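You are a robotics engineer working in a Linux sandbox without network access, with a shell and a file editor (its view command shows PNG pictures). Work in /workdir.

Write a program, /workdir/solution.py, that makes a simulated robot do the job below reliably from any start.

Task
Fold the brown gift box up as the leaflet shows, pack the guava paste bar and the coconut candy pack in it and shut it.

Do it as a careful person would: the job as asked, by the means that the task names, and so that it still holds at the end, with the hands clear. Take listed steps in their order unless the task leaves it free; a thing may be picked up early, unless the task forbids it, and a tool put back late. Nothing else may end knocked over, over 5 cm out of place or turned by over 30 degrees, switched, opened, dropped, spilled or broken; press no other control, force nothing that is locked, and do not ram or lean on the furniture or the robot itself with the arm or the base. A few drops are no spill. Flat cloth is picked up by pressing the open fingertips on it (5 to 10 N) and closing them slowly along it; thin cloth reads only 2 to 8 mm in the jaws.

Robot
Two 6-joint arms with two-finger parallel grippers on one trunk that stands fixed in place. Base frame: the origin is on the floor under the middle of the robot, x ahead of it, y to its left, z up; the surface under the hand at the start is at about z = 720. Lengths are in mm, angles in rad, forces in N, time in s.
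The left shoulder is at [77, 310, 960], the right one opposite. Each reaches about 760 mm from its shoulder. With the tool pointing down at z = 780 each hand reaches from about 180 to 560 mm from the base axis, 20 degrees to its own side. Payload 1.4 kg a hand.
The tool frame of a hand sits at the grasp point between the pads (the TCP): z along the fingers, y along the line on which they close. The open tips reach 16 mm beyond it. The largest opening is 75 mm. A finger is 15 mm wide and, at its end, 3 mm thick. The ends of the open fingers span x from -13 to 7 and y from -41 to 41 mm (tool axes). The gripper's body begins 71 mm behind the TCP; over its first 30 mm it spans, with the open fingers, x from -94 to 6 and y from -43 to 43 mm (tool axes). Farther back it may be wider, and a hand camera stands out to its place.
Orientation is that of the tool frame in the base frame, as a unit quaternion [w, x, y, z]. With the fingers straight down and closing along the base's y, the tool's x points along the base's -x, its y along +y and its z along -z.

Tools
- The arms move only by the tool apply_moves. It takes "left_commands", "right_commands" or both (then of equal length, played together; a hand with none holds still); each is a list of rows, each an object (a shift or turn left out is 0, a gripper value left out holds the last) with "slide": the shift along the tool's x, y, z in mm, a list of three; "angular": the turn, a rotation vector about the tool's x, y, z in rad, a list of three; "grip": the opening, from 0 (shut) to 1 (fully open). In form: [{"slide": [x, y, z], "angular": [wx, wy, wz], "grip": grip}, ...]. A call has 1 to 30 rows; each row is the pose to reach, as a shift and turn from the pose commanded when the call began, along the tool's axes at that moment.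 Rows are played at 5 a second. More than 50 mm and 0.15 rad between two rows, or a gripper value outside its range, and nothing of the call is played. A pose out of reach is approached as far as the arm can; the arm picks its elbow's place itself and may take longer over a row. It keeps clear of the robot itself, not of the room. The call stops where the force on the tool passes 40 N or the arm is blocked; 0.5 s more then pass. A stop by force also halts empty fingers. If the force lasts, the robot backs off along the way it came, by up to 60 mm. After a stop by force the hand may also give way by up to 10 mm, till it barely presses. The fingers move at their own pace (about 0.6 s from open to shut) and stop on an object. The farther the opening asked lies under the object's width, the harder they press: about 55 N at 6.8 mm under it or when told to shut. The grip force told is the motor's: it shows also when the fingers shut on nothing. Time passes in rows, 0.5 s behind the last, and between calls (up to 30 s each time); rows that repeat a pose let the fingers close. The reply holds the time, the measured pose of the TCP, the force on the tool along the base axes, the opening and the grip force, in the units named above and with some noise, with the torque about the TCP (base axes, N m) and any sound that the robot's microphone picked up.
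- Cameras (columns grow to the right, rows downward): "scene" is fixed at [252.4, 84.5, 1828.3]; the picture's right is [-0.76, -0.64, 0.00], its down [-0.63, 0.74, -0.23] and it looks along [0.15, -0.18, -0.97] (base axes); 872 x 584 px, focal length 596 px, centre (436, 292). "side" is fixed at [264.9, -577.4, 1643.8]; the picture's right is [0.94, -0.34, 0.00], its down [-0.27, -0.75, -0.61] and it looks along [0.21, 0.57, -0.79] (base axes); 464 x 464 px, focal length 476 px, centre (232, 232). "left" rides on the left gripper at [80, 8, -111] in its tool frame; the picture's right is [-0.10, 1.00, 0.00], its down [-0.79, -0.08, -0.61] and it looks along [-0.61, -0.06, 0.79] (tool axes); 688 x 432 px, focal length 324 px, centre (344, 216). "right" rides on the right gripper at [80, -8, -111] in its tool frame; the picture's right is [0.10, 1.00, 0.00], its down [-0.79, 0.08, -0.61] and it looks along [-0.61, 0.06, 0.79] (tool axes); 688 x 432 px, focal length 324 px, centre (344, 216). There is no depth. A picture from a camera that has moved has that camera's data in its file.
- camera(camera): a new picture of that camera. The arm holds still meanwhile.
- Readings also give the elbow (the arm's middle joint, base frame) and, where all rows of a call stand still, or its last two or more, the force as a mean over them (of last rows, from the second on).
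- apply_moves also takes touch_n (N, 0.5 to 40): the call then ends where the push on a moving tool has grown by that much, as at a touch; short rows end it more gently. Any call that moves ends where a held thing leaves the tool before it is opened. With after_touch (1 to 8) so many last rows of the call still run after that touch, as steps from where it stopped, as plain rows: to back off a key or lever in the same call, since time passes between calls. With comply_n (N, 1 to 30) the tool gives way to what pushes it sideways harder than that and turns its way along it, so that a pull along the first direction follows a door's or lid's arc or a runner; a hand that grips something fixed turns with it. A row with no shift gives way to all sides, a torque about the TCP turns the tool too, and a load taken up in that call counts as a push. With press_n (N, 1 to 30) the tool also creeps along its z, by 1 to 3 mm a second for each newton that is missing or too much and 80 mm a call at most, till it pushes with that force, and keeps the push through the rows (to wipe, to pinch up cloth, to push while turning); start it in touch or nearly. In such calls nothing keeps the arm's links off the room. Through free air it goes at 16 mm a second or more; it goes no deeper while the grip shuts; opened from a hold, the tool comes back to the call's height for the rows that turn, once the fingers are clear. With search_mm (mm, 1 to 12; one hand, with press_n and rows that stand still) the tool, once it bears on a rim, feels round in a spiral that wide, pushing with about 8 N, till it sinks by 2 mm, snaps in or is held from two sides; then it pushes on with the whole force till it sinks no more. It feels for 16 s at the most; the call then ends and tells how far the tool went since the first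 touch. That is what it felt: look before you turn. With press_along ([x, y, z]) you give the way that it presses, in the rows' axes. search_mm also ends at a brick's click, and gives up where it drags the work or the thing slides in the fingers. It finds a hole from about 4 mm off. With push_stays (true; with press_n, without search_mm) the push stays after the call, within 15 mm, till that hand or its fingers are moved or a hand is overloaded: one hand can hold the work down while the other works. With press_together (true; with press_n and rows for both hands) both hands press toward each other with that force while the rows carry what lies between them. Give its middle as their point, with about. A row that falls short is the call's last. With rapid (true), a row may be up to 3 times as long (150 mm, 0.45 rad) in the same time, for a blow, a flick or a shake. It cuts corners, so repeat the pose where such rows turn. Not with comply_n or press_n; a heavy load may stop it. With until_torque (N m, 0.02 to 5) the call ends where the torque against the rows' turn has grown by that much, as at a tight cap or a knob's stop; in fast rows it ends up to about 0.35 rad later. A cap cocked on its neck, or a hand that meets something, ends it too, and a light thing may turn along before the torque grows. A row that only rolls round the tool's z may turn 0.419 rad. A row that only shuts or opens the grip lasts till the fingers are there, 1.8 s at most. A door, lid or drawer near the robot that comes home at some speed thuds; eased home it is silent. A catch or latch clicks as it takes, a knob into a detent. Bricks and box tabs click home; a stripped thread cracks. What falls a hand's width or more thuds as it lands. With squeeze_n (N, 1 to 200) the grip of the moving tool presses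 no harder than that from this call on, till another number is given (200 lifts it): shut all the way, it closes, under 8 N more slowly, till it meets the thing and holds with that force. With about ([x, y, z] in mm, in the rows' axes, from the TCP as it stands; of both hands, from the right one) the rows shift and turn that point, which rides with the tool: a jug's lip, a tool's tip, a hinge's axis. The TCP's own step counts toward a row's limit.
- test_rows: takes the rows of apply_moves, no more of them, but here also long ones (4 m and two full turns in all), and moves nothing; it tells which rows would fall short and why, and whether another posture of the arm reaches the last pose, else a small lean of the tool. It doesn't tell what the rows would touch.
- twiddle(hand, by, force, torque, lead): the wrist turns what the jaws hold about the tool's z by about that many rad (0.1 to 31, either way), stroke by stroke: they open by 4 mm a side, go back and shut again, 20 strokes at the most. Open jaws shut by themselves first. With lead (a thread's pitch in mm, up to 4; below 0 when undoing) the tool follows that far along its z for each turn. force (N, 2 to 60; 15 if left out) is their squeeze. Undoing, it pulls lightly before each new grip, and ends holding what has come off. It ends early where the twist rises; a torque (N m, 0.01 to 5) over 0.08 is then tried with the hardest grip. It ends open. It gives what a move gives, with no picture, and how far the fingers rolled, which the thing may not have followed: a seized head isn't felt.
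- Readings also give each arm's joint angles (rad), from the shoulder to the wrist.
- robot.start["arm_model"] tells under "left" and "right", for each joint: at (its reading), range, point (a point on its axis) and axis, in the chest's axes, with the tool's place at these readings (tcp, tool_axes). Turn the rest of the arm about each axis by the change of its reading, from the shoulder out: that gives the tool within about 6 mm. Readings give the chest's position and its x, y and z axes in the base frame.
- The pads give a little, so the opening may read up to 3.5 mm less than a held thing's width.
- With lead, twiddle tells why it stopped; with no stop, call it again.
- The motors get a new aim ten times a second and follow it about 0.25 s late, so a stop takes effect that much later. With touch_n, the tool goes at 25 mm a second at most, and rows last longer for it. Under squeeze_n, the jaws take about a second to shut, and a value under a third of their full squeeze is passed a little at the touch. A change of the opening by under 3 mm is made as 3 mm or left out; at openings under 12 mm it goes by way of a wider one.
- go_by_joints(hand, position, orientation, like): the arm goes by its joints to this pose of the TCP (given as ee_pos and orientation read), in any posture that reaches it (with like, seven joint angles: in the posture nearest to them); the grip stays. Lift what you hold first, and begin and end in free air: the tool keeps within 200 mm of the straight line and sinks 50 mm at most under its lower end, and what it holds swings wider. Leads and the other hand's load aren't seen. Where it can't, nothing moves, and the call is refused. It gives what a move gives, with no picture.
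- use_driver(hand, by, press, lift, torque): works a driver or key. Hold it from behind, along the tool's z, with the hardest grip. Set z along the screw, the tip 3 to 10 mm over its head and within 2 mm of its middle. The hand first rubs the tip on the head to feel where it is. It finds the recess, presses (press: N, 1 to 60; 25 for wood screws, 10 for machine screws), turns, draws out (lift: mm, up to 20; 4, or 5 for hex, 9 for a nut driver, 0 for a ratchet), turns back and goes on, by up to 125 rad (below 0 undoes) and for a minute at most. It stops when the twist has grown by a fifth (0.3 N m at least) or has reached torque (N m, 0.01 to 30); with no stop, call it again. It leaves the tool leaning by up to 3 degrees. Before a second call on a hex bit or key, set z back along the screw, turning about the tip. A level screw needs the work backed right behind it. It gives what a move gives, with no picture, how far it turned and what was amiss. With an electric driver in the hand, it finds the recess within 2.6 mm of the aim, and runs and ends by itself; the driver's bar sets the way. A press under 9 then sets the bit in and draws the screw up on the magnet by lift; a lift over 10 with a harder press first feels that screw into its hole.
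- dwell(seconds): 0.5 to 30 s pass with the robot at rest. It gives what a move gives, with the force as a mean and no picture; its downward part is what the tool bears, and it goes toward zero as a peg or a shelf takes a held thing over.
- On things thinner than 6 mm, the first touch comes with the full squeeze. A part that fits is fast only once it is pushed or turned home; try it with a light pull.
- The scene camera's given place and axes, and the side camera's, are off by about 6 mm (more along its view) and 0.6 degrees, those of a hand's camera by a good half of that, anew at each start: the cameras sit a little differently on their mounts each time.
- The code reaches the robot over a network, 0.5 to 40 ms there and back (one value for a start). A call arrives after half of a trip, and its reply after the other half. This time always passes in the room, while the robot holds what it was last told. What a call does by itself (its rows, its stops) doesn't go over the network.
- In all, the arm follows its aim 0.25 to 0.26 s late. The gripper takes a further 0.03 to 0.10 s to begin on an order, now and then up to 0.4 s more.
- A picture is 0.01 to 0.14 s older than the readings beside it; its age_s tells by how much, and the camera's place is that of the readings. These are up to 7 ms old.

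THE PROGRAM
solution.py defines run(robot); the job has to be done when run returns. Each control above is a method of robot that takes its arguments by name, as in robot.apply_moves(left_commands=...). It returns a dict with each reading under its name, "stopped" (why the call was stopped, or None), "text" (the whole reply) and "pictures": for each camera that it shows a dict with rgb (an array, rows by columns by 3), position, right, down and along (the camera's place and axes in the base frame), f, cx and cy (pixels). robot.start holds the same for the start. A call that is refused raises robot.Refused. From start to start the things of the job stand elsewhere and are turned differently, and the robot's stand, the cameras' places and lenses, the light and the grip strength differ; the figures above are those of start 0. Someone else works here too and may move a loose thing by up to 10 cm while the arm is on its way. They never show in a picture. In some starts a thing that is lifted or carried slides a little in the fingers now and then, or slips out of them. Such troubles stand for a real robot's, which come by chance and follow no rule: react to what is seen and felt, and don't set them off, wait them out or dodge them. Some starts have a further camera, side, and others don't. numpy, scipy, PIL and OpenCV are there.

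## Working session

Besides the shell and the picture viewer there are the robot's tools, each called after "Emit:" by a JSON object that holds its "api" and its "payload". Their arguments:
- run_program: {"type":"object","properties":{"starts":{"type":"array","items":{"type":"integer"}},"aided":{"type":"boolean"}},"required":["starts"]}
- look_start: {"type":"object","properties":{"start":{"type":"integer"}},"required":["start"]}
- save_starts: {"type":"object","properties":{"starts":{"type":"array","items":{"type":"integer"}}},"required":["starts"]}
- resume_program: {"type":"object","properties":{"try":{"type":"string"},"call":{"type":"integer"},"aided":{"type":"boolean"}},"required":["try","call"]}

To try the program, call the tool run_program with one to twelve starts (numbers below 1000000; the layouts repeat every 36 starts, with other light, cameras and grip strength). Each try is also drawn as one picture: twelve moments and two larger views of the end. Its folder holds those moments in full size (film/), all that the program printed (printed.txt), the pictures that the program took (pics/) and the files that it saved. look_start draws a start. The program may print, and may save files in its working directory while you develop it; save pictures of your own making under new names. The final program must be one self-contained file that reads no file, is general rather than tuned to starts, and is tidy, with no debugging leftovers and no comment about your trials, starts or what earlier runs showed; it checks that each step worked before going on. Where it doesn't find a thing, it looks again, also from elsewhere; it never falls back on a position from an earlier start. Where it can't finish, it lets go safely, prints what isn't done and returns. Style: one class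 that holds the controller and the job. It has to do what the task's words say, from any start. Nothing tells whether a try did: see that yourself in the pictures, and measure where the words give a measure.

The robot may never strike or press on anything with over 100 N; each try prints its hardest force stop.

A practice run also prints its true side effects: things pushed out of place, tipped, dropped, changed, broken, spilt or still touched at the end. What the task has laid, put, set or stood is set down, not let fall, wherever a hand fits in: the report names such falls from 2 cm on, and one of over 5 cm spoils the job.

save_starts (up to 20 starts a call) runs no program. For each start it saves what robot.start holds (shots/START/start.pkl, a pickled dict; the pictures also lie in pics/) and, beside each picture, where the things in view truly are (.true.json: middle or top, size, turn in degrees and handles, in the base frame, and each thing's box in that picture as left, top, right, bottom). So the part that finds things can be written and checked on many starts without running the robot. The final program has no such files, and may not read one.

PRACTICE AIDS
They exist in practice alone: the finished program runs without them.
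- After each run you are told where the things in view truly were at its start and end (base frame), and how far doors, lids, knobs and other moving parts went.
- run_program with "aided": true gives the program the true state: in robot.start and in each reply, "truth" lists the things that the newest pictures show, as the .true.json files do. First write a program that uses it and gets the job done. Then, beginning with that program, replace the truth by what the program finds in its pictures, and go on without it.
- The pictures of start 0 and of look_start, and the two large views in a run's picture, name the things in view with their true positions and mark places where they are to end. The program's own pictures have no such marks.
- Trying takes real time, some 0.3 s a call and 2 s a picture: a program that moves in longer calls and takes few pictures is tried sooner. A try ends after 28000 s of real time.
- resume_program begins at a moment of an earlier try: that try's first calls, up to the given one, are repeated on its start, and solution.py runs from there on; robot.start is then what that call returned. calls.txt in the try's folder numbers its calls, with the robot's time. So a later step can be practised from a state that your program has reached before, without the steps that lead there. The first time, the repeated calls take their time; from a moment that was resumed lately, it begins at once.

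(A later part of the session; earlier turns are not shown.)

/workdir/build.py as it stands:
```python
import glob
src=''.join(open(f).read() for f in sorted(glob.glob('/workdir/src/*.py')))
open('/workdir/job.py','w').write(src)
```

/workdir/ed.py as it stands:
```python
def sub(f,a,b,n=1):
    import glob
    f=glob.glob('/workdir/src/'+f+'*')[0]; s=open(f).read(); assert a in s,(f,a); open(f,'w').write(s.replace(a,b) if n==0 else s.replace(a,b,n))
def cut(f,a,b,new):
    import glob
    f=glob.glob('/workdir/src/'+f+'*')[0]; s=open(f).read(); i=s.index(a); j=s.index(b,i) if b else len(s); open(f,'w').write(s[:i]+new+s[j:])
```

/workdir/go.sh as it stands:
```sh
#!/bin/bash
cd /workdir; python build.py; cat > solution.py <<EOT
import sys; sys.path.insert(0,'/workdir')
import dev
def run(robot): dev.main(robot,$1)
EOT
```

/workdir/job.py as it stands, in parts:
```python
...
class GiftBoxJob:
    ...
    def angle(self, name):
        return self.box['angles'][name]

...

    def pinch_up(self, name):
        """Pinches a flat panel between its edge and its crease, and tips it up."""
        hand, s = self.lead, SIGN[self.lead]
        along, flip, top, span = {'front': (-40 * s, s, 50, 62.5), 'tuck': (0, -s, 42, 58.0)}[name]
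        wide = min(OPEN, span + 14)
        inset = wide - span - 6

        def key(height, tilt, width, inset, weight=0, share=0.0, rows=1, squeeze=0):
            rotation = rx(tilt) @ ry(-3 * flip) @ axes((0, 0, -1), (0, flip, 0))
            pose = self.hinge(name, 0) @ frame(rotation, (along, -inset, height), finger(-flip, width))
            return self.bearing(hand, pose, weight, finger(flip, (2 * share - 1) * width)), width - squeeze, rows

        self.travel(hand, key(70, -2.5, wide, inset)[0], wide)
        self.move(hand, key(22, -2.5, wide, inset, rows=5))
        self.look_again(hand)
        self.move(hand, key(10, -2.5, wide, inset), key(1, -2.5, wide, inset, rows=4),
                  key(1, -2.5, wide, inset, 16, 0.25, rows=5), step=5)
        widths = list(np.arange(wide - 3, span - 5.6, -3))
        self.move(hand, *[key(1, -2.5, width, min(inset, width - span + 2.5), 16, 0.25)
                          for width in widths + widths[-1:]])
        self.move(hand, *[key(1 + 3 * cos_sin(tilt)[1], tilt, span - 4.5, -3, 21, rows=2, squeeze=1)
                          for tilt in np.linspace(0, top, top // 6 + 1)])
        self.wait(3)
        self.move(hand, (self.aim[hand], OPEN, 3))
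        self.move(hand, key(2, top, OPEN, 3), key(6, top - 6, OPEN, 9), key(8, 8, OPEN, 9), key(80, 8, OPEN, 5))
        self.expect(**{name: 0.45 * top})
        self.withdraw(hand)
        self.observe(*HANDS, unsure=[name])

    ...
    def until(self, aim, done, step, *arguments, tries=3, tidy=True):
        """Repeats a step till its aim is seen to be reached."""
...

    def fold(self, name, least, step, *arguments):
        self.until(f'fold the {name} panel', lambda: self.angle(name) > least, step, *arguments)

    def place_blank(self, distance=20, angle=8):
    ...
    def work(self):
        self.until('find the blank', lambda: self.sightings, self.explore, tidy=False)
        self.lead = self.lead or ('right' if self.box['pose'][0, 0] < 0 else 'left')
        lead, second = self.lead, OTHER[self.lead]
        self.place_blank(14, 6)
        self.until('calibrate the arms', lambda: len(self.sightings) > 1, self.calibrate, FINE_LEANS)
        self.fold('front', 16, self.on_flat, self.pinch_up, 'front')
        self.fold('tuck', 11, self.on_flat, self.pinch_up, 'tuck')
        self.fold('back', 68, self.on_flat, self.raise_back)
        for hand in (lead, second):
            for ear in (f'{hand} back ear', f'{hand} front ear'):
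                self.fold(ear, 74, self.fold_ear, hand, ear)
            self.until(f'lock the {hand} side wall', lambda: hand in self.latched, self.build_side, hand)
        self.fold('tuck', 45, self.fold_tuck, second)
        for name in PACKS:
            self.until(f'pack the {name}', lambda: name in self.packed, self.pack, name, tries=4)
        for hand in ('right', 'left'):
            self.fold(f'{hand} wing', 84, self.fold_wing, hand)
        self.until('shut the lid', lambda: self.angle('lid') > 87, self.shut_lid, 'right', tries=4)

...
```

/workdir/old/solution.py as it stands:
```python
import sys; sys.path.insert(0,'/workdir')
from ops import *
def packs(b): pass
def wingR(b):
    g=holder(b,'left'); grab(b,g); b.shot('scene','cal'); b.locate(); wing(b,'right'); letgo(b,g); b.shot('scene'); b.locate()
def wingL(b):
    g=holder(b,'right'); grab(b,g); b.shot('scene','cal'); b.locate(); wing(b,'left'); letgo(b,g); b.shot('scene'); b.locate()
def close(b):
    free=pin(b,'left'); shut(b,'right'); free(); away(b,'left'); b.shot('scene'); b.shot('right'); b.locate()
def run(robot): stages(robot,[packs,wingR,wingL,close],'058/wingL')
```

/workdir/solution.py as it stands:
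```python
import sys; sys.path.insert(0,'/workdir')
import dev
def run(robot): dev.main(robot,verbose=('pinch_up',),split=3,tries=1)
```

Emit:
{"api": "resume_program", "payload": {"try": "069_start7", "call": 173, "aided": true}}

```text
start 7: the program ran to its end; ended at 311 s after 30 calls; force stops 1, the hardest at 40 N; side effects: none; picture: runs/081_start7/film.png
truly, at the start (base frame, mm): brown gift box middle [520.0, -36.0, 721.0], turned 102.0 degrees; guava paste bar middle [497.0, 243.0, 730.0], turned 7.0 degrees; brown gift box inside top [516.0, -37.0, 723.0], turned 102.0 degrees; coconut candy pack middle [537.0, -293.0, 729.0], turned 1.0 degrees; brown gift box left lid wing middle [379.0, -168.0, 721.0], turned to 0.0 degrees (shut 90.0, open 0.0); brown gift box left back ear middle [462.0, -158.0, 721.0], turned to 0.0 degrees (shut 90.0, open 0.0); brown gift box lid middle [359.0, -70.0, 721.0], turned to -0.0 degrees (shut 90.0, open 0.0); brown gift box back wall middle [438.0, -53.0, 721.0], turned to -0.0 degrees (shut 90.0, open 0.0); brown gift box tuck flap middle [283.0, -85.0, 721.0], turned to -0.0 degrees (shut 90.0, open 0.0); brown gift box left wall top middle [551.0, -188.0, 721.0], turned to -0.0 degrees (shut 90.0, open 0.0); brown gift box left outer wall middle [544.0, -154.0, 721.0], turned to -0.0 degrees (shut 90.0, open 0.0); brown gift box left inner wall middle [558.0, -221.0, 721.0], turned to -0.0 degrees (shut 90.0, open 0.0); brown gift box right lid wing middle [339.0, 28.0, 721.0], turned to 0.0 degrees (shut 90.0, open 0.0); brown gift box left front ear middle [621.0, -125.0, 721.0], turned to -0.0 degrees (shut 90.0, open 0.0); brown gift box right back ear middle [418.0, 52.0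, 721.0], turned to 0.0 degrees (shut 90.0, open 0.0); brown gift box front wall middle [601.0, -20.0, 721.0], turned to 0.0 degrees (shut 90.0, open 0.0)
truly, at the end (base frame, mm): brown gift box middle [404.0, -1.0, 722.0], turned 177.0 degrees; guava paste bar middle [499.0, 406.0, 730.0], turned 0.0 degrees; brown gift box inside top [404.0, -5.0, 723.0], turned 177.0 degrees; coconut candy pack middle [513.0, -486.0, 729.0], turned 0.0 degrees; brown gift box tuck flap middle [393.0, -243.0, 722.0], turned to 0.1 degrees (shut 90.0, open 0.0); brown gift box lid middle [397.0, -166.0, 722.0], turned to -0.1 degrees (shut 90.0, open 0.0); brown gift box right lid wing middle [297.0, -161.0, 722.0], turned to 0.3 degrees (shut 90.0, open 0.0); brown gift box left lid wing middle [497.0, -170.0, 722.0], turned to 0.0 degrees (shut 90.0, open 0.0); brown gift box front wall middle [408.0, 80.0, 731.0], turned to 17.9 degrees (shut 90.0, open 0.0); brown gift box back wall middle [400.0, -84.0, 722.0], turned to 0.0 degrees (shut 90.0, open 0.0); brown gift box right front ear middle [300.0, 83.0, 731.0], turned to 0.0 degrees (shut 90.0, open 0.0); brown gift box right back ear middle [293.0, -78.0, 722.0], turned to 0.1 degrees (shut 90.0, open 0.0); brown gift box left front ear middle [515.0, 74.0, 731.0], turned to 0.0 degrees (shut 90.0, open 0.0); brown gift box left back ear middle [508.0, -88.0, 722.0], turned to 0.1 degrees (shut 90.0, open 0.0); brown gift box right outer wall middle [284.0, 4.0, 721.0], turned to -0.0 degrees (shut 90.0, open 0.0); brown gift box right wall top middle [249.0, 6.0, 721.0], turned to -0.0 degrees (shut 90.0, open 0.0)
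truly, parts that move: brown gift box left lid wing turns from 90 (shut) to 0 (open) degrees: 0 at the start, 0 to 0 on the way, 0 at the end; brown gift box left back ear turns from 90 (shut) to 0 (open) degrees: 0 at the start, 0 to 0.1 on the way, 0.1 at the end; brown gift box lid turns from 90 (shut) to 0 (open) degrees: -0 at the start, -0.1 to -0 on the way, -0.1 at the end; brown gift box back wall turns from 90 (shut) to 0 (open) degrees: -0 at the start, -0 to -0 on the way, 0 at the end; brown gift box tuck flap turns from 90 (shut) to 0 (open) degrees: -0 at the start, -0 to 12.9 on the way, 0.1 at the end; brown gift box left wall top turns from 90 (shut) to 0 (open) degrees: -0 at the start, -0 to -0 on the way, -0 at the end; brown gift box left outer wall turns from 90 (shut) to 0 (open) degrees: -0 at the start, -0 to -0 on the way, 0 at the end; brown gift box left inner wall turns from 90 (shut) to 0 (open) degrees: -0 at the start, -0 to -0 on the way, -0 at the end
```

Emit:
{"api": "resume_program", "payload": {"try": "069_start17", "call": 122, "aided": true}}

```text
start 17: the program ran to its end; ended at 210 s after 34 calls; force stops 0; side effects: none; picture: runs/082_start17/film.png
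truly, at the start (base frame, mm): brown gift box middle [448.0, 0.0, 721.0], turned 0.0 degrees; guava paste bar middle [489.0, 355.0, 730.0], turned 16.0 degrees; brown gift box inside top [448.0, 4.0, 723.0], turned 0.0 degrees; coconut candy pack middle [376.0, -320.0, 729.0], turned 54.0 degrees; brown gift box tuck flap middle [446.0, 242.0, 721.0], turned to -0.0 degrees (shut 90.0, open 0.0); brown gift box left lid wing middle [347.0, 164.0, 721.0], turned to 0.0 degrees (shut 90.0, open 0.0); brown gift box lid middle [447.0, 164.0, 721.0], turned to -0.0 degrees (shut 90.0, open 0.0)
truly, at the end (base frame, mm): brown gift box middle [402.0, 2.0, 722.0], turned 1.0 degrees; guava paste bar middle [492.0, 488.0, 730.0], turned 0.0 degrees; brown gift box inside top [402.0, 6.0, 723.0], turned 1.0 degrees; coconut candy pack middle [374.0, -404.0, 729.0], turned 0.0 degrees; brown gift box tuck flap middle [399.0, 244.0, 722.0], turned to 0.0 degrees (shut 90.0, open 0.0); brown gift box lid middle [400.0, 167.0, 721.0], turned to 0.0 degrees (shut 90.0, open 0.0); brown gift box left lid wing middle [300.0, 165.0, 722.0], turned to 0.0 degrees (shut 90.0, open 0.0); brown gift box right lid wing middle [500.0, 168.0, 722.0], turned to 0.0 degrees (shut 90.0, open 0.0); brown gift box back wall middle [401.0, 86.0, 722.0], turned to -0.0 degrees (shut 90.0, open 0.0); brown gift box left back ear middle [293.0, 83.0, 722.0], turned to 0.0 degrees (shut 90.0, open 0.0); brown gift box right back ear middle [508.0, 85.0, 722.0], turned to 0.0 degrees (shut 90.0, open 0.0); brown gift box left outer wall middle [282.0, 1.0, 722.0], turned to 0.0 degrees (shut 90.0, open 0.0); brown gift box right outer wall middle [522.0, 4.0, 722.0], turned to 0.1 degrees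 (shut 90.0, open 0.0); brown gift box left wall top middle [247.0, 1.0, 722.0], turned to -0.0 degrees (shut 90.0, open 0.0); brown gift box right wall top middle [557.0, 4.0, 722.0], turned to 0.0 degrees (shut 90.0, open 0.0); brown gift box left inner wall middle [213.0, 0.0, 722.0], turned to -0.0 degrees (shut 90.0, open 0.0)
truly, parts that move: brown gift box tuck flap turns from 90 (shut) to 0 (open) degrees: -0 at the start, -0 to -0 on the way, 0 at the end; brown gift box left lid wing turns from 90 (shut) to 0 (open) degrees: 0 at the start, 0 to 0 on the way, 0 at the end; brown gift box lid turns from 90 (shut) to 0 (open) degrees: -0 at the start, -0 to -0 on the way, 0 at the end; brown gift box left back ear turns from 90 (shut) to 0 (open) degrees: 0 at the start, 0 to 0 on the way, 0 at the end; brown gift box left outer wall turns from 90 (shut) to 0 (open) degrees: -0 at the start, -0 to 0.1 on the way, 0 at the end; brown gift box left wall top turns from 90 (shut) to 0 (open) degrees: -0 at the start, -0 to -0 on the way, -0 at the end; brown gift box left inner wall turns from 90 (shut) to 0 (open) degrees: -0 at the start, -0 to -0 on the way, -0 at the end; brown gift box back wall turns from 90 (shut) to 0 (open) degrees: -0 at the start, -0 to -0 on the way, -0 at the end
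```

```bash
cd /workdir && for d in runs/081_start7 runs/082_start17; do grep -v "^/work" $d/log.txt | sed 's/  */ /g; s/\[ /[/g; s/ pinch_up//' | cut -c1-130 | head -24 | tail -19; echo; done
```

```text
179 286 . r[1.5 248.8 14.2] lag[-1.2 -7.3 -4.4] w72.0 box[403.5 -0.5 177.6] t0 
180 287 . r[0.6 248.7 7.3] lag[-0.4 -7.2 -4.1] w72.0 box[403.5 -0.5 177.6] t0 
181 288 . r[1.6 249.3 4. ] lag[3.6 -4.1 -10.3] w72.0 box[403.5 -0.5 177.6] t0 
182 289 . r[1.6 250.5 3.2] lag[10.9 0.3 -20.3] w72.0 box[403.5 -0.5 177.6] t0 
183 290 . r[2.2 249.2 2.6] lag[15.2 5.3 -26.8] w72.0 box[403.5 -0.5 177.6] t0 
184 291 . r[2.8 245.1 2.4] lag[14.7 5. -26.6] w63.0 box[404. -1. 177.5] t0 
185 292 . r[2.2 245.8 2.3] lag[15. 7.8 -26.1] w55.0 box[404. -1.2 177.5] t0 
186 293 . r[2.2 245.7 2.3] lag[15. 7.9 -26.1] w55.0 box[404. -1.2 177.5] t0 
187 294 . r[2.4 245.5 4. ] lag[19.5 12.4 -32.5] w53.5 box[404. -1.2 177.5] t0 tuck=4
188 295 . r[2.5 243.1 8.3] lag[14.8 4.1 -34.3] w53.2 box[404. -1.2 177.5] t0 tuck=13
189 296 . r[2.3 241.1 11.8] lag[8.9 -6.3 -38.7] w51.5 box[404. -1.2 177.5] t0 tuck=0
190 298 . r[2. 238.6 14.8] lag[2.8 -16.7 -45.6] w51.2 box[404. -1.2 177.5] t0 
191 299 . r[1.9 236.1 17.4] lag[-2.7 -26.2 -55.7] w51.0 box[404. -1.2 177.5] t0 
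192 299 . r[1.6 234.8 18.1] lag[-4.1 -28.7 -59.3] w51.0 box[404. -1.2 177.5] t0 
194 304 . r[1. 242. 26.4] lag[-3.3 -35.7 -67.6] w73.5 box[404. -1.2 177.5] t0 
195 305 . r[1.3 244.4 30.3] lag[-1.6 -13.9 -19.2] w74.5 box[404. -1.2 177.5] t0 
196 306 . r[1.4 241.5 32.1] lag[-1.2 -6.6 -2.6] w75.0 box[404. -1.2 177.5] t0 
197 308 . r[1. 245.5 22.5] lag[-0.8 -6.3 -2.3] w75.0 box[404. -1.2 177.5] t0 
198 309 . r[3.6 249.5 35. ] lag[-3.3 -6.7 -2.4] w75.0 box[404. -1.2 177.5] t0 

128 178 . l[-38.7 -81.5 12.7] lag[-1.5 -0.8 -2.9] w75.0 box[400.2 -3.5 1. ] t0 
129 179 . l[-40.4 -83. 6.4] lag[0.2 0.7 -3.3] w75.0 box[400.2 -3.5 1. ] t0 
130 180 . l[-40.2 -82.4 2.1] lag[-1.7 3. -10.3] w75.0 box[400.2 -3.5 1. ] t0 
131 182 . l[-41. -82.3 0.8] lag[-3.6 7.3 -22.5] w74.7 box[400.2 -3.5 1. ] t0 
132 183 . l[-41.6 -82.9 0.2] lag[-5.5 12.3 -35.4] w75.0 box[400. -3.5 1. ] t0 
133 184 . l[-41.2 -82.5 -0.2] lag[-8.6 16.2 -48.5] w75.0 box[400. -3.5 1. ] t0 
134 185 . l[-41.6 -82.6 -0.7] lag[-9. 17.7 -52.4] w75.0 box[400. -3.5 1. ] t0 
135 186 . l[-39.9 -80. -0.4] lag[-11.1 19.9 -52. ] w67.6 box[400. -5.5 1. ] t0 
136 187 . l[-40.3 -83.3 -0.4] lag[-10.8 19.8 -52.7] w58.0 box[400.8 -3.5 1. ] t0 
137 188 . l[-40.2 -83.3 -0.4] lag[-10.9 19.8 -52.7] w58.0 box[400.8 -3.5 1. ] t0 
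138 189 . l[-39.9 -82.4 1.9] lag[-18.6 29.1 -66. ] w58.0 box[400.8 -3.5 1. ] t0 front=4
139 190 . l[-40.5 -80. 6.7] lag[-27. 45.8 -65.8] w56.7 box[400.8 -3.5 1. ] t0 front=0
140 191 . l[-41.7 -77.3 10.7] lag[-34.3 59.2 -69.1] w56.1 box[400.8 -3.5 1. ] t0 
141 192 . l[-42.6 -72.9 13.8] lag[-40.9 67. -74. ] w55.8 box[400.8 -3.5 1. ] t0 
142 193 . l[-44. -70. 17.4] lag[-44.6 70.5 -81.5] w55.8 box[400.8 -3.5 1. ] t0 
143 194 . l[-48.3 -68. 20.5] lag[-42.7 69.6 -88.9] w55.5 box[400.8 -3.5 1. ] t0 
145 199 . l[-48.2 -70.8 27.4] lag[-42.9 72.6 -95.9] w73.2 box[400.8 -3.5 1. ] t0 
146 200 . l[-46.1 -72. 31.6] lag[-23.3 42. -57.2] w74.1 box[400.8 -3.5 1. ] t0 
147 202 . l[-44.1 -72.5 34.4] lag[-3.4 10.6 -16.9] w74.7 box[400.5 -2.5 0.9] t0 
```

```bash
cd /workdir && cat > e.py <<'EOF'
from ed import *
sub('h','''    def fold(self, name, least, step, *arguments):
        self.until(f'fold the {name} panel', lambda: self.angle(name) > least, step, *arguments)
''','''    def fold(self, name, least, step, *arguments, tries=4):
        self.until(f'fold the {name} panel', lambda: self.angle(name) > least, step, *arguments, tries=tries)
''')
sub('h',"self.pinch_up, 'front')","self.pinch_up, 'front', tries=7)")
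sub('h',"self.pinch_up, 'tuck')","self.pinch_up, 'tuck', tries=7)")
EOF
python e.py && ./go.sh ""
```

```text
(no output)
```

Emit:
{"api": "run_program", "payload": {"starts": [37,39,41,44,45,47,48,49,50,51,52,57], "aided": true}}

```text
start 37: the program ran to its end; ended at 909 s after 605 calls; force stops 0; side effects: none; picture: runs/083_start37/film.png
truly, at the start (base frame, mm): brown gift box middle [417.0, -20.0, 721.0], turned -152.0 degrees; guava paste bar middle [318.0, 289.0, 730.0], turned -158.0 degrees; brown gift box inside top [419.0, -24.0, 723.0], turned -152.0 degrees; coconut candy pack middle [332.0, -362.0, 729.0], turned 144.0 degrees; brown gift box right front ear middle [284.0, 0.0, 721.0], turned to -0.0 degrees (shut 90.0, open 0.0); brown gift box front wall middle [378.0, 53.0, 721.0], turned to 0.0 degrees (shut 90.0, open 0.0); brown gift box right outer wall middle [312.0, -77.0, 721.0], turned to -0.0 degrees (shut 90.0, open 0.0); brown gift box right wall top middle [281.0, -94.0, 721.0], turned to -0.0 degrees (shut 90.0, open 0.0); brown gift box right inner wall middle [251.0, -110.0, 721.0], turned to -0.0 degrees (shut 90.0, open 0.0); brown gift box left front ear middle [473.0, 103.0, 721.0], turned to -0.0 degrees (shut 90.0, open 0.0); brown gift box right back ear middle [361.0, -143.0, 721.0], turned to 0.0 degrees (shut 90.0, open 0.0); brown gift box back wall middle [457.0, -93.0, 721.0], turned to -0.0 degrees (shut 90.0, open 0.0); brown gift box left outer wall middle [522.0, 37.0, 721.0], turned to -0.0 degrees (shut 90.0, open 0.0); brown gift box left wall top middle [553.0, 54.0, 721.0], turned to -0.0 degrees (shut 90.0, open 0.0); brown gift box right lid wing middle [407.0, -212.0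, 721.0], turned to 0.0 degrees (shut 90.0, open 0.0); brown gift box left back ear middle [550.0, -40.0, 721.0], turned to 0.0 degrees (shut 90.0, open 0.0)
truly, at the end (base frame, mm): brown gift box middle [406.0, 3.0, 721.0], turned -90.0 degrees; guava paste bar middle [411.0, 3.0, 733.0], turned 91.0 degrees; brown gift box inside top [410.0, 3.0, 723.0], turned -90.0 degrees; coconut candy pack middle [410.0, 1.0, 752.0], turned -90.0 degrees; brown gift box right lid wing middle [452.0, -94.0, 835.0], turned to 27.7 degrees (shut 90.0, open 0.0); brown gift box left lid wing middle [462.0, 103.0, 834.0], turned to -0.9 degrees (shut 90.0, open 0.0); brown gift box right wall top middle [406.0, -82.0, 784.0], turned to 94.6 degrees (shut 90.0, open 0.0); brown gift box left wall top middle [405.0, 88.0, 784.0], turned to 94.6 degrees (shut 90.0, open 0.0); brown gift box right outer wall middle [406.0, -86.0, 753.0], turned to 89.6 degrees (shut 90.0, open 0.0); brown gift box right front ear middle [378.0, -82.0, 751.0], turned to 89.5 degrees (shut 90.0, open 0.0); brown gift box left outer wall middle [405.0, 91.0, 753.0], turned to 89.6 degrees (shut 90.0, open 0.0); brown gift box right inner wall middle [406.0, -79.0, 753.0], turned to 84.8 degrees (shut 90.0, open 0.0); brown gift box left front ear middle [377.0, 88.0, 751.0], turned to 89.5 degrees (shut 90.0, open 0.0); brown gift box right back ear middle [435.0, -82.0, 752.0], turned to 89.5 degrees (shut 90.0, open 0.0); brown gift box left inner wall middle [405.0, 84.0, 753.0], turned to 84.7 degrees (shut 90.0, open 0.0); brown gift box left back ear middle [434.0, 88.0, 752.0], turned to 89.5 degrees (shut 90.0, open 0.0)
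truly, parts that move: brown gift box right front ear turns from 90 (shut) to 0 (open) degrees: -0 at the start, -0 to 152.4 on the way, 89.5 at the end; brown gift box front wall turns from 90 (shut) to 0 (open) degrees: 0 at the start, 0 to 91.2 on the way, 90.4 at the end; brown gift box right outer wall turns from 90 (shut) to 0 (open) degrees: -0 at the start, -0 to 90.4 on the way, 89.6 at the end; brown gift box right wall top turns from 90 (shut) to 0 (open) degrees: -0 at the start, -0 to 99 on the way, 94.6 at the end; brown gift box right inner wall turns from 90 (shut) to 0 (open) degrees: -0 at the start, -0 to 109.7 on the way, 84.8 at the end; brown gift box left front ear turns from 90 (shut) to 0 (open) degrees: -0 at the start, -0.1 to 150.8 on the way, 89.5 at the end; brown gift box right back ear turns from 90 (shut) to 0 (open) degrees: 0 at the start, -69.7 to 143.6 on the way, 89.5 at the end; brown gift box back wall turns from 90 (shut) to 0 (open) degrees: -0 at the start, -0 to 158.6 on the way, 90.7 at the end
Not done: could not fold the right wing panel.

start 39: the program ran to its end; ended at 677 s after 444 calls; force stops 0; side effects: none; picture: runs/083_start39/film.png
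truly, at the start (base frame, mm): brown gift box middle [431.0, -105.0, 721.0], turned 98.0 degrees; guava paste bar middle [402.0, 275.0, 730.0], turned -21.0 degrees; brown gift box inside top [427.0, -105.0, 723.0], turned 98.0 degrees; coconut candy pack middle [406.0, -370.0, 729.0], turned 132.0 degrees; brown gift box right lid wing middle [254.0, -29.0, 721.0], turned to 0.0 degrees (shut 90.0, open 0.0); brown gift box right back ear middle [335.0, -10.0, 721.0], turned to 0.0 degrees (shut 90.0, open 0.0); brown gift box right inner wall middle [404.0, 82.0, 721.0], turned to -0.0 degrees (shut 90.0, open 0.0); brown gift box right wall top middle [409.0, 49.0, 721.0], turned to -0.0 degrees (shut 90.0, open 0.0); brown gift box right outer wall middle [414.0, 14.0, 721.0], turned to -0.0 degrees (shut 90.0, open 0.0); brown gift box lid middle [268.0, -128.0, 721.0], turned to -0.0 degrees (shut 90.0, open 0.0); brown gift box back wall middle [349.0, -116.0, 721.0], turned to -0.0 degrees (shut 90.0, open 0.0); brown gift box tuck flap middle [191.0, -139.0, 721.0], turned to -0.0 degrees (shut 90.0, open 0.0); brown gift box right front ear middle [496.0, 14.0, 721.0], turned to -0.0 degrees (shut 90.0, open 0.0); brown gift box left lid wing middle [282.0, -227.0, 721.0], turned to 0.0 degrees (shut 90.0, open 0.0); brown gift box front wall middle [513.0, -93.0, 721.0], turned to 0.0 degrees (shut 90.0, open 0.0); brown gift box left back ear middle [365.0, -223.0, 721.0], turned to 0.0 degrees (shut 90.0, open 0.0)
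truly, at the end (base frame, mm): brown gift box middle [425.0, -2.0, 722.0], turned -88.0 degrees; guava paste bar middle [400.0, 398.0, 730.0], turned -4.0 degrees; brown gift box inside top [429.0, -2.0, 723.0], turned -88.0 degrees; coconut candy pack middle [399.0, -487.0, 729.0], turned -180.0 degrees; brown gift box left lid wing middle [499.0, 100.0, 828.0], turned to -0.9 degrees (shut 90.0, open 0.0); brown gift box right lid wing middle [504.0, -100.0, 828.0], turned to 0.0 degrees (shut 90.0, open 0.0); brown gift box right wall top middle [427.0, -87.0, 784.0], turned to 94.7 degrees (shut 90.0, open 0.0); brown gift box left wall top middle [423.0, 83.0, 784.0], turned to 94.8 degrees (shut 90.0, open 0.0); brown gift box right outer wall middle [427.0, -91.0, 753.0], turned to 89.6 degrees (shut 90.0, open 0.0); brown gift box right front ear middle [398.0, -88.0, 752.0], turned to 89.4 degrees (shut 90.0, open 0.0); brown gift box left outer wall middle [423.0, 86.0, 753.0], turned to 89.6 degrees (shut 90.0, open 0.0); brown gift box left front ear middle [394.0, 82.0, 752.0], turned to 89.4 degrees (shut 90.0, open 0.0); brown gift box right inner wall middle [427.0, -83.0, 753.0], turned to 84.6 degrees (shut 90.0, open 0.0); brown gift box left inner wall middle [423.0, 79.0, 753.0], turned to 84.6 degrees (shut 90.0, open 0.0); brown gift box left back ear middle [452.0, 84.0, 752.0], turned to 89.4 degrees (shut 90.0, open 0.0); brown gift box right back ear middle [456.0, -86.0, 752.0], turned to 89.4 degrees (shut 90.0, open 0.0)
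truly, parts that move: brown gift box right lid wing turns from 90 (shut) to 0 (open) degrees: 0 at the start, 0 to 0 on the way, 0 at the end; brown gift box right back ear turns from 90 (shut) to 0 (open) degrees: 0 at the start, -71.5 to 152.7 on the way, 89.4 at the end; brown gift box right inner wall turns from 90 (shut) to 0 (open) degrees: -0 at the start, -0 to 108.9 on the way, 84.6 at the end; brown gift box right wall top turns from 90 (shut) to 0 (open) degrees: -0 at the start, -0 to 99.4 on the way, 94.7 at the end; brown gift box right outer wall turns from 90 (shut) to 0 (open) degrees: -0 at the start, -0 to 90.4 on the way, 89.6 at the end; brown gift box lid turns from 90 (shut) to 0 (open) degrees: -0 at the start, -54 to 12.1 on the way, -28.5 at the end; brown gift box back wall turns from 90 (shut) to 0 (open) degrees: -0 at the start, -0 to 159.1 on the way, 89.3 at the end; brown gift box tuck flap turns from 90 (shut) to 0 (open) degrees: -0 at the start, -0 to 114.4 on the way, 63.7 at the end
Trying again to pack the guava paste bar: the guava paste bar is not in the fingers.
Trying again to find the guava paste bar: a pose is out of reach.
Trying again to find the guava paste bar: a pose is out of reach.
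Trying again to find the guava paste bar: a pose is out of reach.
Not done: could not find the guava paste bar.

start 41: the program ran to its end; ended at 723 s after 459 calls; force stops 0; side effects: none; picture: runs/083_start41/film.png
truly, at the start (base frame, mm): brown gift box middle [455.0, -69.0, 721.0], turned 28.0 degrees; guava paste bar middle [350.0, 366.0, 730.0], turned 157.0 degrees; brown gift box inside top [453.0, -65.0, 723.0], turned 28.0 degrees; coconut candy pack middle [412.0, -311.0, 729.0], turned 100.0 degrees; brown gift box left front ear middle [397.0, -191.0, 721.0], turned to -0.0 degrees (shut 90.0, open 0.0); brown gift box tuck flap middle [343.0, 146.0, 721.0], turned to -0.0 degrees (shut 90.0, open 0.0); brown gift box left inner wall middle [287.0, -156.0, 721.0], turned to -0.0 degrees (shut 90.0, open 0.0)
truly, at the end (base frame, mm): brown gift box middle [411.0, 7.0, 722.0], turned -89.0 degrees; guava paste bar middle [344.0, 484.0, 730.0], turned -179.0 degrees; brown gift box inside top [415.0, 7.0, 723.0], turned -89.0 degrees; coconut candy pack middle [416.0, -408.0, 729.0], turned -179.0 degrees; brown gift box right wall top middle [413.0, -131.0, 765.0], turned to 39.3 degrees (shut 90.0, open 0.0); brown gift box right inner wall middle [412.0, -106.0, 784.0], turned to 70.1 degrees (shut 90.0, open 0.0); brown gift box left lid wing middle [490.0, 107.0, 830.0], turned to 0.0 degrees (shut 90.0, open 0.0); brown gift box right lid wing middle [493.0, -93.0, 830.0], turned to -1.2 degrees (shut 90.0, open 0.0); brown gift box left wall top middle [410.0, 92.0, 785.0], turned to 94.8 degrees (shut 90.0, open 0.0); brown gift box right outer wall middle [412.0, -106.0, 741.0], turned to 39.2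 degrees (shut 90.0, open 0.0); brown gift box left outer wall middle [410.0, 95.0, 754.0], turned to 89.5 degrees (shut 90.0, open 0.0); brown gift box left front ear middle [381.0, 92.0, 752.0], turned to 89.4 degrees (shut 90.0, open 0.0); brown gift box left inner wall middle [410.0, 88.0, 754.0], turned to 84.6 degrees (shut 90.0, open 0.0); brown gift box right front ear middle [383.0, -79.0, 752.0], turned to 89.5 degrees (shut 90.0, open 0.0); brown gift box right back ear middle [447.0, -84.0, 755.0], turned to 74.4 degrees (shut 90.0, open 0.0); brown gift box left back ear middle [484.0, 106.0, 749.0], turned to -54.4 degrees (shut 90.0, open 0.0)
truly, parts that move: brown gift box left front ear turns from 90 (shut) to 0 (open) degrees: -0 at the start, -0 to 151.6 on the way, 89.4 at the end; brown gift box tuck flap turns from 90 (shut) to 0 (open) degrees: -0 at the start, -0 to 42.9 on the way, 16.5 at the end; brown gift box left inner wall turns from 90 (shut) to 0 (open) degrees: -0 at the start, -0 to 110.3 on the way, 84.6 at the end; brown gift box left wall top turns from 90 (shut) to 0 (open) degrees: -0 at the start, -0 to 98.8 on the way, 94.8 at the end; brown gift box left outer wall turns from 90 (shut) to 0 (open) degrees: -0 at the start, -0 to 90.4 on the way, 89.5 at the end; brown gift box left back ear turns from 90 (shut) to 0 (open) degrees: 0 at the start, -74.9 to 0 on the way, -54.4 at the end; brown gift box left lid wing turns from 90 (shut) to 0 (open) degrees: 0 at the start, 0 to 0.1 on the way, 0 at the end; brown gift box back wall turns from 90 (shut) to 0 (open) degrees: -0 at the start, -0.1 to 160.1 on the way, 81.1 at the end
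Not done: could not lock the right side wall.

start 44: the program ran to its end; ended at 926 s after 596 calls; force stops 0; side effects: none; picture: runs/083_start44/film.png
truly, at the start (base frame, mm): brown gift box middle [341.0, 104.0, 721.0], turned -110.0 degrees; guava paste bar middle [475.0, 416.0, 730.0], turned -172.0 degrees; brown gift box inside top [345.0, 102.0, 723.0], turned -110.0 degrees; coconut candy pack middle [473.0, -184.0, 729.0], turned -89.0 degrees; brown gift box left front ear middle [302.0, 233.0, 721.0], turned to -0.0 degrees (shut 90.0, open 0.0); brown gift box left wall top middle [394.0, 249.0, 721.0], turned to -0.0 degrees (shut 90.0, open 0.0); brown gift box left inner wall middle [406.0, 281.0, 721.0], turned to -0.0 degrees (shut 90.0, open 0.0); brown gift box left outer wall middle [382.0, 216.0, 721.0], turned to -0.0 degrees (shut 90.0, open 0.0); brown gift box left back ear middle [455.0, 177.0, 721.0], turned to 0.0 degrees (shut 90.0, open 0.0); brown gift box front wall middle [264.0, 132.0, 721.0], turned to 0.0 degrees (shut 90.0, open 0.0); brown gift box back wall middle [419.0, 75.0, 721.0], turned to -0.0 degrees (shut 90.0, open 0.0); brown gift box left lid wing middle [530.0, 141.0, 721.0], turned to 0.0 degrees (shut 90.0, open 0.0); brown gift box right front ear middle [228.0, 31.0, 721.0], turned to -0.0 degrees (shut 90.0, open 0.0); brown gift box lid middle [496.0, 47.0, 721.0], turned to -0.0 degrees (shut 90.0, open 0.0); brown gift box right outer wall middle [300.0, -9.0, 721.0], turned to -0.0 degrees (shut 90.0, open 0.0); brown gift box right back ear middle [381.0, -25.0, 721.0], turned to 0.0 degrees (shut 90.0, open 0.0)
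truly, at the end (base frame, mm): brown gift box middle [421.0, -1.0, 721.0], turned -91.0 degrees; guava paste bar middle [423.0, -5.0, 733.0], turned 88.0 degrees; brown gift box inside top [425.0, -1.0, 723.0], turned -91.0 degrees; coconut candy pack middle [426.0, 0.0, 752.0], turned -91.0 degrees; brown gift box left wall top middle [423.0, 84.0, 784.0], turned to 94.8 degrees (shut 90.0, open 0.0); brown gift box right wall top middle [419.0, -86.0, 784.0], turned to 94.5 degrees (shut 90.0, open 0.0); brown gift box left front ear middle [393.0, 85.0, 752.0], turned to 89.4 degrees (shut 90.0, open 0.0); brown gift box left outer wall middle [423.0, 88.0, 753.0], turned to 89.6 degrees (shut 90.0, open 0.0); brown gift box right outer wall middle [419.0, -89.0, 753.0], turned to 89.6 degrees (shut 90.0, open 0.0); brown gift box right front ear middle [389.0, -85.0, 752.0], turned to 89.4 degrees (shut 90.0, open 0.0); brown gift box left inner wall middle [422.0, 81.0, 753.0], turned to 84.5 degrees (shut 90.0, open 0.0); brown gift box right inner wall middle [419.0, -82.0, 753.0], turned to 84.8 degrees (shut 90.0, open 0.0); brown gift box left lid wing middle [424.0, 74.0, 759.0], turned to 94.1 degrees (shut 90.0, open 0.0); brown gift box left back ear middle [451.0, 84.0, 751.0], turned to 89.5 degrees (shut 90.0, open 0.0); brown gift box right lid wing middle [421.0, -74.0, 759.0], turned to 98.7 degrees (shut 90.0, open 0.0); brown gift box right back ear middle [447.0, -87.0, 751.0], turned to 89.5 degrees (shut 90.0, open 0.0)
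truly, parts that move: brown gift box left front ear turns from 90 (shut) to 0 (open) degrees: -0 at the start, -0.1 to 155.2 on the way, 89.4 at the end; brown gift box left wall top turns from 90 (shut) to 0 (open) degrees: -0 at the start, -0 to 99.3 on the way, 94.8 at the end; brown gift box left inner wall turns from 90 (shut) to 0 (open) degrees: -0 at the start, -0 to 109.5 on the way, 84.5 at the end; brown gift box left outer wall turns from 90 (shut) to 0 (open) degrees: -0 at the start, -0 to 90.4 on the way, 89.6 at the end; brown gift box left back ear turns from 90 (shut) to 0 (open) degrees: 0 at the start, -72.8 to 142.3 on the way, 89.5 at the end; brown gift box front wall turns from 90 (shut) to 0 (open) degrees: 0 at the start, 0 to 91.2 on the way, 89.2 at the end; brown gift box back wall turns from 90 (shut) to 0 (open) degrees: -0 at the start, -0.2 to 159.5 on the way, 91.2 at the end; brown gift box left lid wing turns from 90 (shut) to 0 (open) degrees: 0 at the start, -2.3 to 164.7 on the way, 94.1 at the end
The box is folded, packed and shut.

start 45: the program ran to its end; ended at 877 s after 581 calls; force stops 0; side effects: none; picture: runs/083_start45/film.png
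truly, at the start (base frame, mm): brown gift box middle [420.0, 13.0, 721.0], turned -90.0 degrees; guava paste bar middle [477.0, 370.0, 730.0], turned -117.0 degrees; brown gift box inside top [424.0, 13.0, 723.0], turned -90.0 degrees; coconut candy pack middle [514.0, -255.0, 729.0], turned -34.0 degrees; brown gift box right front ear middle [339.0, -95.0, 721.0], turned to -0.0 degrees (shut 90.0, open 0.0); brown gift box front wall middle [337.0, 12.0, 721.0], turned to 0.0 degrees (shut 90.0, open 0.0); brown gift box right outer wall middle [421.0, -107.0, 721.0], turned to -0.0 degrees (shut 90.0, open 0.0); brown gift box right wall top middle [421.0, -142.0, 721.0], turned to -0.0 degrees (shut 90.0, open 0.0); brown gift box right inner wall middle [421.0, -176.0, 721.0], turned to -0.0 degrees (shut 90.0, open 0.0); brown gift box right back ear middle [502.0, -94.0, 721.0], turned to 0.0 degrees (shut 90.0, open 0.0); brown gift box back wall middle [503.0, 14.0, 721.0], turned to -0.0 degrees (shut 90.0, open 0.0); brown gift box left front ear middle [338.0, 120.0, 721.0], turned to -0.0 degrees (shut 90.0, open 0.0); brown gift box left outer wall middle [419.0, 133.0, 721.0], turned to -0.0 degrees (shut 90.0, open 0.0); brown gift box right lid wing middle [585.0, -86.0, 721.0], turned to 0.0 degrees (shut 90.0, open 0.0); brown gift box left wall top middle [419.0, 168.0, 721.0], turned to -0.0 degrees (shut 90.0, open 0.0); brown gift box left back ear middle [501.0, 121.0, 721.0], turned to 0.0 degrees (shut 90.0, open 0.0)
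truly, at the end (base frame, mm): brown gift box middle [435.0, 0.0, 721.0], turned -89.0 degrees; guava paste bar middle [437.0, -2.0, 733.0], turned 91.0 degrees; brown gift box inside top [439.0, 0.0, 723.0], turned -89.0 degrees; coconut candy pack middle [441.0, 0.0, 752.0], turned 91.0 degrees; brown gift box left wall top middle [434.0, 85.0, 784.0], turned to 94.8 degrees (shut 90.0, open 0.0); brown gift box right wall top middle [436.0, -85.0, 784.0], turned to 94.6 degrees (shut 90.0, open 0.0); brown gift box left outer wall middle [434.0, 89.0, 753.0], turned to 89.6 degrees (shut 90.0, open 0.0); brown gift box left front ear middle [405.0, 85.0, 752.0], turned to 89.4 degrees (shut 90.0, open 0.0); brown gift box left inner wall middle [434.0, 81.0, 753.0], turned to 84.6 degrees (shut 90.0, open 0.0); brown gift box right front ear middle [407.0, -85.0, 752.0], turned to 89.4 degrees (shut 90.0, open 0.0); brown gift box right outer wall middle [436.0, -88.0, 753.0], turned to 89.6 degrees (shut 90.0, open 0.0); brown gift box left lid wing middle [436.0, 75.0, 759.0], turned to 95.3 degrees (shut 90.0, open 0.0); brown gift box left back ear middle [462.0, 86.0, 751.0], turned to 89.5 degrees (shut 90.0, open 0.0); brown gift box right inner wall middle [436.0, -81.0, 753.0], turned to 84.7 degrees (shut 90.0, open 0.0); brown gift box right lid wing middle [437.0, -75.0, 759.0], turned to 95.1 degrees (shut 90.0, open 0.0); brown gift box right back ear middle [464.0, -85.0, 751.0], turned to 89.5 degrees (shut 90.0, open 0.0)
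truly, parts that move: brown gift box right front ear turns from 90 (shut) to 0 (open) degrees: -0 at the start, -0 to 155.2 on the way, 89.4 at the end; brown gift box front wall turns from 90 (shut) to 0 (open) degrees: 0 at the start, 0 to 91.2 on the way, 89.2 at the end; brown gift box right outer wall turns from 90 (shut) to 0 (open) degrees: -0 at the start, -0 to 90.4 on the way, 89.6 at the end; brown gift box right wall top turns from 90 (shut) to 0 (open) degrees: -0 at the start, -0 to 99.5 on the way, 94.6 at the end; brown gift box right inner wall turns from 90 (shut) to 0 (open) degrees: -0 at the start, -0 to 109.1 on the way, 84.7 at the end; brown gift box right back ear turns from 90 (shut) to 0 (open) degrees: 0 at the start, -63 to 147.3 on the way, 89.5 at the end; brown gift box back wall turns from 90 (shut) to 0 (open) degrees: -0 at the start, -0 to 156.6 on the way, 90.8 at the end; brown gift box left front ear turns from 90 (shut) to 0 (open) degrees: -0 at the start, -0 to 153.6 on the way, 89.4 at the end
The box is folded, packed and shut.

start 47: the program ran to its end; ended at 879 s after 590 calls; force stops 0; side effects: none; picture: runs/083_start47/film.png
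truly, at the start (base frame, mm): brown gift box middle [538.0, -18.0, 721.0], turned 112.0 degrees; guava paste bar middle [601.0, 280.0, 730.0], turned -177.0 degrees; brown gift box inside top [534.0, -20.0, 723.0], turned 112.0 degrees; coconut candy pack middle [459.0, -357.0, 729.0], turned -118.0 degrees; brown gift box left lid wing middle [422.0, -172.0, 721.0], turned to 0.0 degrees (shut 90.0, open 0.0); brown gift box tuck flap middle [313.0, -108.0, 721.0], turned to -0.0 degrees (shut 90.0, open 0.0); brown gift box lid middle [385.0, -79.0, 721.0], turned to -0.0 degrees (shut 90.0, open 0.0); brown gift box left back ear middle [501.0, -148.0, 721.0], turned to 0.0 degrees (shut 90.0, open 0.0); brown gift box back wall middle [460.0, -49.0, 721.0], turned to -0.0 degrees (shut 90.0, open 0.0); brown gift box right lid wing middle [348.0, 14.0, 721.0], turned to 0.0 degrees (shut 90.0, open 0.0); brown gift box left outer wall middle [582.0, -130.0, 721.0], turned to -0.0 degrees (shut 90.0, open 0.0); brown gift box right back ear middle [422.0, 52.0, 721.0], turned to 0.0 degrees (shut 90.0, open 0.0); brown gift box left wall top middle [595.0, -162.0, 721.0], turned to -0.0 degrees (shut 90.0, open 0.0); brown gift box left inner wall middle [607.0, -194.0, 721.0], turned to -0.0 degrees (shut 90.0, open 0.0); brown gift box right outer wall middle [493.0, 93.0, 721.0], turned to -0.0 degrees (shut 90.0, open 0.0); brown gift box left front ear middle [653.0, -88.0, 721.0], turned to -0.0 degrees (shut 90.0, open 0.0)
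truly, at the end (base frame, mm): brown gift box middle [412.0, -5.0, 721.0], turned -89.0 degrees; guava paste bar middle [417.0, -10.0, 733.0], turned 90.0 degrees; brown gift box inside top [416.0, -5.0, 723.0], turned -89.0 degrees; coconut candy pack middle [417.0, -4.0, 752.0], turned -89.0 degrees; brown gift box right lid wing middle [453.0, -101.0, 834.0], turned to 29.6 degrees (shut 90.0, open 0.0); brown gift box left lid wing middle [463.0, 96.0, 834.0], turned to -0.9 degrees (shut 90.0, open 0.0); brown gift box right wall top middle [413.0, -90.0, 784.0], turned to 94.3 degrees (shut 90.0, open 0.0); brown gift box left wall top middle [411.0, 80.0, 784.0], turned to 94.5 degrees (shut 90.0, open 0.0); brown gift box right outer wall middle [413.0, -93.0, 753.0], turned to 89.6 degrees (shut 90.0, open 0.0); brown gift box right front ear middle [384.0, -90.0, 752.0], turned to 89.5 degrees (shut 90.0, open 0.0); brown gift box left outer wall middle [411.0, 84.0, 753.0], turned to 89.6 degrees (shut 90.0, open 0.0); brown gift box right inner wall middle [413.0, -86.0, 753.0], turned to 85.0 degrees (shut 90.0, open 0.0); brown gift box left front ear middle [382.0, 80.0, 752.0], turned to 89.5 degrees (shut 90.0, open 0.0); brown gift box right back ear middle [442.0, -90.0, 751.0], turned to 89.5 degrees (shut 90.0, open 0.0); brown gift box left inner wall middle [411.0, 77.0, 753.0], turned to 84.8 degrees (shut 90.0, open 0.0); brown gift box left back ear middle [440.0, 81.0, 751.0], turned to 89.5 degrees (shut 90.0, open 0.0)
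truly, parts that move: brown gift box left lid wing turns from 90 (shut) to 0 (open) degrees: 0 at the start, -1 to 0 on the way, -0.9 at the end; brown gift box tuck flap turns from 90 (shut) to 0 (open) degrees: -0 at the start, -0 to 112.7 on the way, 57.8 at the end; brown gift box lid turns from 90 (shut) to 0 (open) degrees: -0 at the start, -52.4 to 12.3 on the way, 1 at the end; brown gift box left back ear turns from 90 (shut) to 0 (open) degrees: 0 at the start, -71.3 to 147.4 on the way, 89.5 at the end; brown gift box back wall turns from 90 (shut) to 0 (open) degrees: -0 at the start, -0 to 159.1 on the way, 90.3 at the end; brown gift box right lid wing turns from 90 (shut) to 0 (open) degrees: 0 at the start, 0 to 60.7 on the way, 29.6 at the end; brown gift box left outer wall turns from 90 (shut) to 0 (open) degrees: -0 at the start, -0 to 90.4 on the way, 89.6 at the end; brown gift box right back ear turns from 90 (shut) to 0 (open) degrees: 0 at the start, -71.3 to 147.7 on the way, 89.5 at the end
Not done: could not fold the right wing panel.

start 48: the program ran to its end; ended at 890 s after 588 calls; force stops 0; side effects: none; picture: runs/083_start48/film.png
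truly, at the start (base frame, mm): brown gift box middle [411.0, -109.0, 721.0], turned -58.0 degrees; guava paste bar middle [376.0, 254.0, 730.0], turned -146.0 degrees; brown gift box inside top [415.0, -107.0, 723.0], turned -58.0 degrees; coconut candy pack middle [384.0, -468.0, 729.0], turned 151.0 degrees; brown gift box left inner wall middle [312.0, 51.0, 721.0], turned to -0.0 degrees (shut 90.0, open 0.0); brown gift box left wall top middle [330.0, 22.0, 721.0], turned to -0.0 degrees (shut 90.0, open 0.0); brown gift box right front ear middle [399.0, -244.0, 721.0], turned to -0.0 degrees (shut 90.0, open 0.0); brown gift box left outer wall middle [348.0, -7.0, 721.0], turned to -0.0 degrees (shut 90.0, open 0.0); brown gift box left front ear middle [285.0, -61.0, 721.0], turned to -0.0 degrees (shut 90.0, open 0.0); brown gift box right wall top middle [493.0, -241.0, 721.0], turned to -0.0 degrees (shut 90.0, open 0.0); brown gift box right inner wall middle [511.0, -270.0, 721.0], turned to -0.0 degrees (shut 90.0, open 0.0); brown gift box right outer wall middle [475.0, -211.0, 721.0], turned to -0.0 degrees (shut 90.0, open 0.0); brown gift box left back ear middle [424.0, 25.0, 721.0], turned to 0.0 degrees (shut 90.0, open 0.0); brown gift box front wall middle [341.0, -153.0, 721.0], turned to 0.0 degrees (shut 90.0, open 0.0); brown gift box right back ear middle [537.0, -158.0, 721.0], turned to 0.0 degrees (shut 90.0, open 0.0); brown gift box left lid wing middle [498.0, 62.0, 721.0], turned to 0.0 degrees (shut 90.0, open 0.0)
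truly, at the end (base frame, mm): brown gift box middle [427.0, 12.0, 721.0], turned -89.0 degrees; guava paste bar middle [431.0, 8.0, 733.0], turned 90.0 degrees; brown gift box inside top [431.0, 12.0, 723.0], turned -89.0 degrees; coconut candy pack middle [433.0, 10.0, 752.0], turned -89.0 degrees; brown gift box right lid wing middle [459.0, -62.0, 835.0], turned to 99.1 degrees (shut 90.0, open 0.0); brown gift box left lid wing middle [458.0, 86.0, 835.0], turned to 96.2 degrees (shut 90.0, open 0.0); brown gift box right wall top middle [428.0, -74.0, 784.0], turned to 94.6 degrees (shut 90.0, open 0.0); brown gift box left wall top middle [426.0, 97.0, 784.0], turned to 94.1 degrees (shut 90.0, open 0.0); brown gift box right outer wall middle [428.0, -77.0, 753.0], turned to 89.6 degrees (shut 90.0, open 0.0); brown gift box left outer wall middle [426.0, 100.0, 753.0], turned to 89.6 degrees (shut 90.0, open 0.0); brown gift box left front ear middle [398.0, 96.0, 751.0], turned to 89.4 degrees (shut 90.0, open 0.0); brown gift box right front ear middle [399.0, -74.0, 751.0], turned to 89.5 degrees (shut 90.0, open 0.0); brown gift box right inner wall middle [428.0, -70.0, 753.0], turned to 84.7 degrees (shut 90.0, open 0.0); brown gift box left inner wall middle [426.0, 93.0, 753.0], turned to 85.3 degrees (shut 90.0, open 0.0); brown gift box right back ear middle [457.0, -73.0, 752.0], turned to 89.4 degrees (shut 90.0, open 0.0); brown gift box left back ear middle [455.0, 97.0, 752.0], turned to 89.4 degrees (shut 90.0, open 0.0)
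truly, parts that move: brown gift box left inner wall turns from 90 (shut) to 0 (open) degrees: -0 at the start, -0 to 109.4 on the way, 85.3 at the end; brown gift box left wall top turns from 90 (shut) to 0 (open) degrees: -0 at the start, -0 to 99.3 on the way, 94.1 at the end; brown gift box right front ear turns from 90 (shut) to 0 (open) degrees: -0 at the start, -0 to 156.5 on the way, 89.5 at the end; brown gift box left outer wall turns from 90 (shut) to 0 (open) degrees: -0 at the start, -0 to 90.4 on the way, 89.6 at the end; brown gift box left front ear turns from 90 (shut) to 0 (open) degrees: -0 at the start, -0 to 153.8 on the way, 89.4 at the end; brown gift box right wall top turns from 90 (shut) to 0 (open) degrees: -0 at the start, -0 to 99.6 on the way, 94.6 at the end; brown gift box right inner wall turns from 90 (shut) to 0 (open) degrees: -0 at the start, -0 to 109.7 on the way, 84.7 at the end; brown gift box right outer wall turns from 90 (shut) to 0 (open) degrees: -0 at the start, -0 to 90.4 on the way, 89.6 at the end
Trying again to shut the lid: the box has been moved.
Trying again to shut the lid: a pose is out of reach.
Trying again to shut the lid: the box has been moved.
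Trying again to shut the lid: a pose is out of reach.
Not done: could not shut the lid.

start 49: the program ran to its end; ended at 910 s after 603 calls; force stops 0; side effects: none; picture: runs/083_start49/film.png
truly, at the start (base frame, mm): brown gift box middle [460.0, -82.0, 721.0], turned -102.0 degrees; guava paste bar middle [586.0, 258.0, 730.0], turned 75.0 degrees; brown gift box inside top [464.0, -83.0, 723.0], turned -102.0 degrees; coconut candy pack middle [532.0, -399.0, 729.0], turned -174.0 degrees; brown gift box right inner wall middle [421.0, -267.0, 721.0], turned to -0.0 degrees (shut 90.0, open 0.0); brown gift box right wall top middle [428.0, -234.0, 721.0], turned to -0.0 degrees (shut 90.0, open 0.0); brown gift box right outer wall middle [435.0, -200.0, 721.0], turned to -0.0 degrees (shut 90.0, open 0.0); brown gift box right front ear middle [358.0, -171.0, 721.0], turned to -0.0 degrees (shut 90.0, open 0.0)
truly, at the end (base frame, mm): brown gift box middle [431.0, -2.0, 721.0], turned -93.0 degrees; guava paste bar middle [436.0, -5.0, 733.0], turned -93.0 degrees; brown gift box inside top [435.0, -3.0, 723.0], turned -93.0 degrees; coconut candy pack middle [436.0, -4.0, 752.0], turned -93.0 degrees; brown gift box right wall top middle [426.0, -88.0, 784.0], turned to 94.6 degrees (shut 90.0, open 0.0); brown gift box left wall top middle [435.0, 83.0, 784.0], turned to 94.8 degrees (shut 90.0, open 0.0); brown gift box right outer wall middle [426.0, -91.0, 753.0], turned to 89.6 degrees (shut 90.0, open 0.0); brown gift box left front ear middle [406.0, 84.0, 752.0], turned to 89.4 degrees (shut 90.0, open 0.0); brown gift box left outer wall middle [435.0, 86.0, 753.0], turned to 89.6 degrees (shut 90.0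, open 0.0); brown gift box right front ear middle [397.0, -86.0, 752.0], turned to 89.4 degrees (shut 90.0, open 0.0); brown gift box right inner wall middle [427.0, -84.0, 753.0], turned to 84.8 degrees (shut 90.0, open 0.0); brown gift box left inner wall middle [435.0, 79.0, 753.0], turned to 84.5 degrees (shut 90.0, open 0.0); brown gift box right back ear middle [455.0, -89.0, 751.0], turned to 89.5 degrees (shut 90.0, open 0.0); brown gift box right lid wing middle [428.0, -76.0, 759.0], turned to 97.4 degrees (shut 90.0, open 0.0); brown gift box left lid wing middle [436.0, 73.0, 759.0], turned to 94.4 degrees (shut 90.0, open 0.0); brown gift box left back ear middle [463.0, 81.0, 751.0], turned to 89.5 degrees (shut 90.0, open 0.0)
truly, parts that move: brown gift box right inner wall turns from 90 (shut) to 0 (open) degrees: -0 at the start, -0 to 110.2 on the way, 84.8 at the end; brown gift box right wall top turns from 90 (shut) to 0 (open) degrees: -0 at the start, -0 to 99.4 on the way, 94.6 at the end; brown gift box right outer wall turns from 90 (shut) to 0 (open) degrees: -0 at the start, -0 to 90.4 on the way, 89.6 at the end; brown gift box right front ear turns from 90 (shut) to 0 (open) degrees: -0 at the start, -0 to 152.4 on the way, 89.4 at the end; brown gift box right back ear turns from 90 (shut) to 0 (open) degrees: 0 at the start, -73 to 150.5 on the way, 89.5 at the end; brown gift box front wall turns from 90 (shut) to 0 (open) degrees: 0 at the start, 0 to 91.2 on the way, 89.2 at the end; brown gift box left front ear turns from 90 (shut) to 0 (open) degrees: -0 at the start, -0 to 157.1 on the way, 89.4 at the end; brown gift box left outer wall turns from 90 (shut) to 0 (open) degrees: -0 at the start, -0 to 90.4 on the way, 89.6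 at the end
The box is folded, packed and shut.

start 50: the program ran to its end; ended at 934 s after 622 calls; force stops 0; side effects: none; picture: runs/083_start50/film.png
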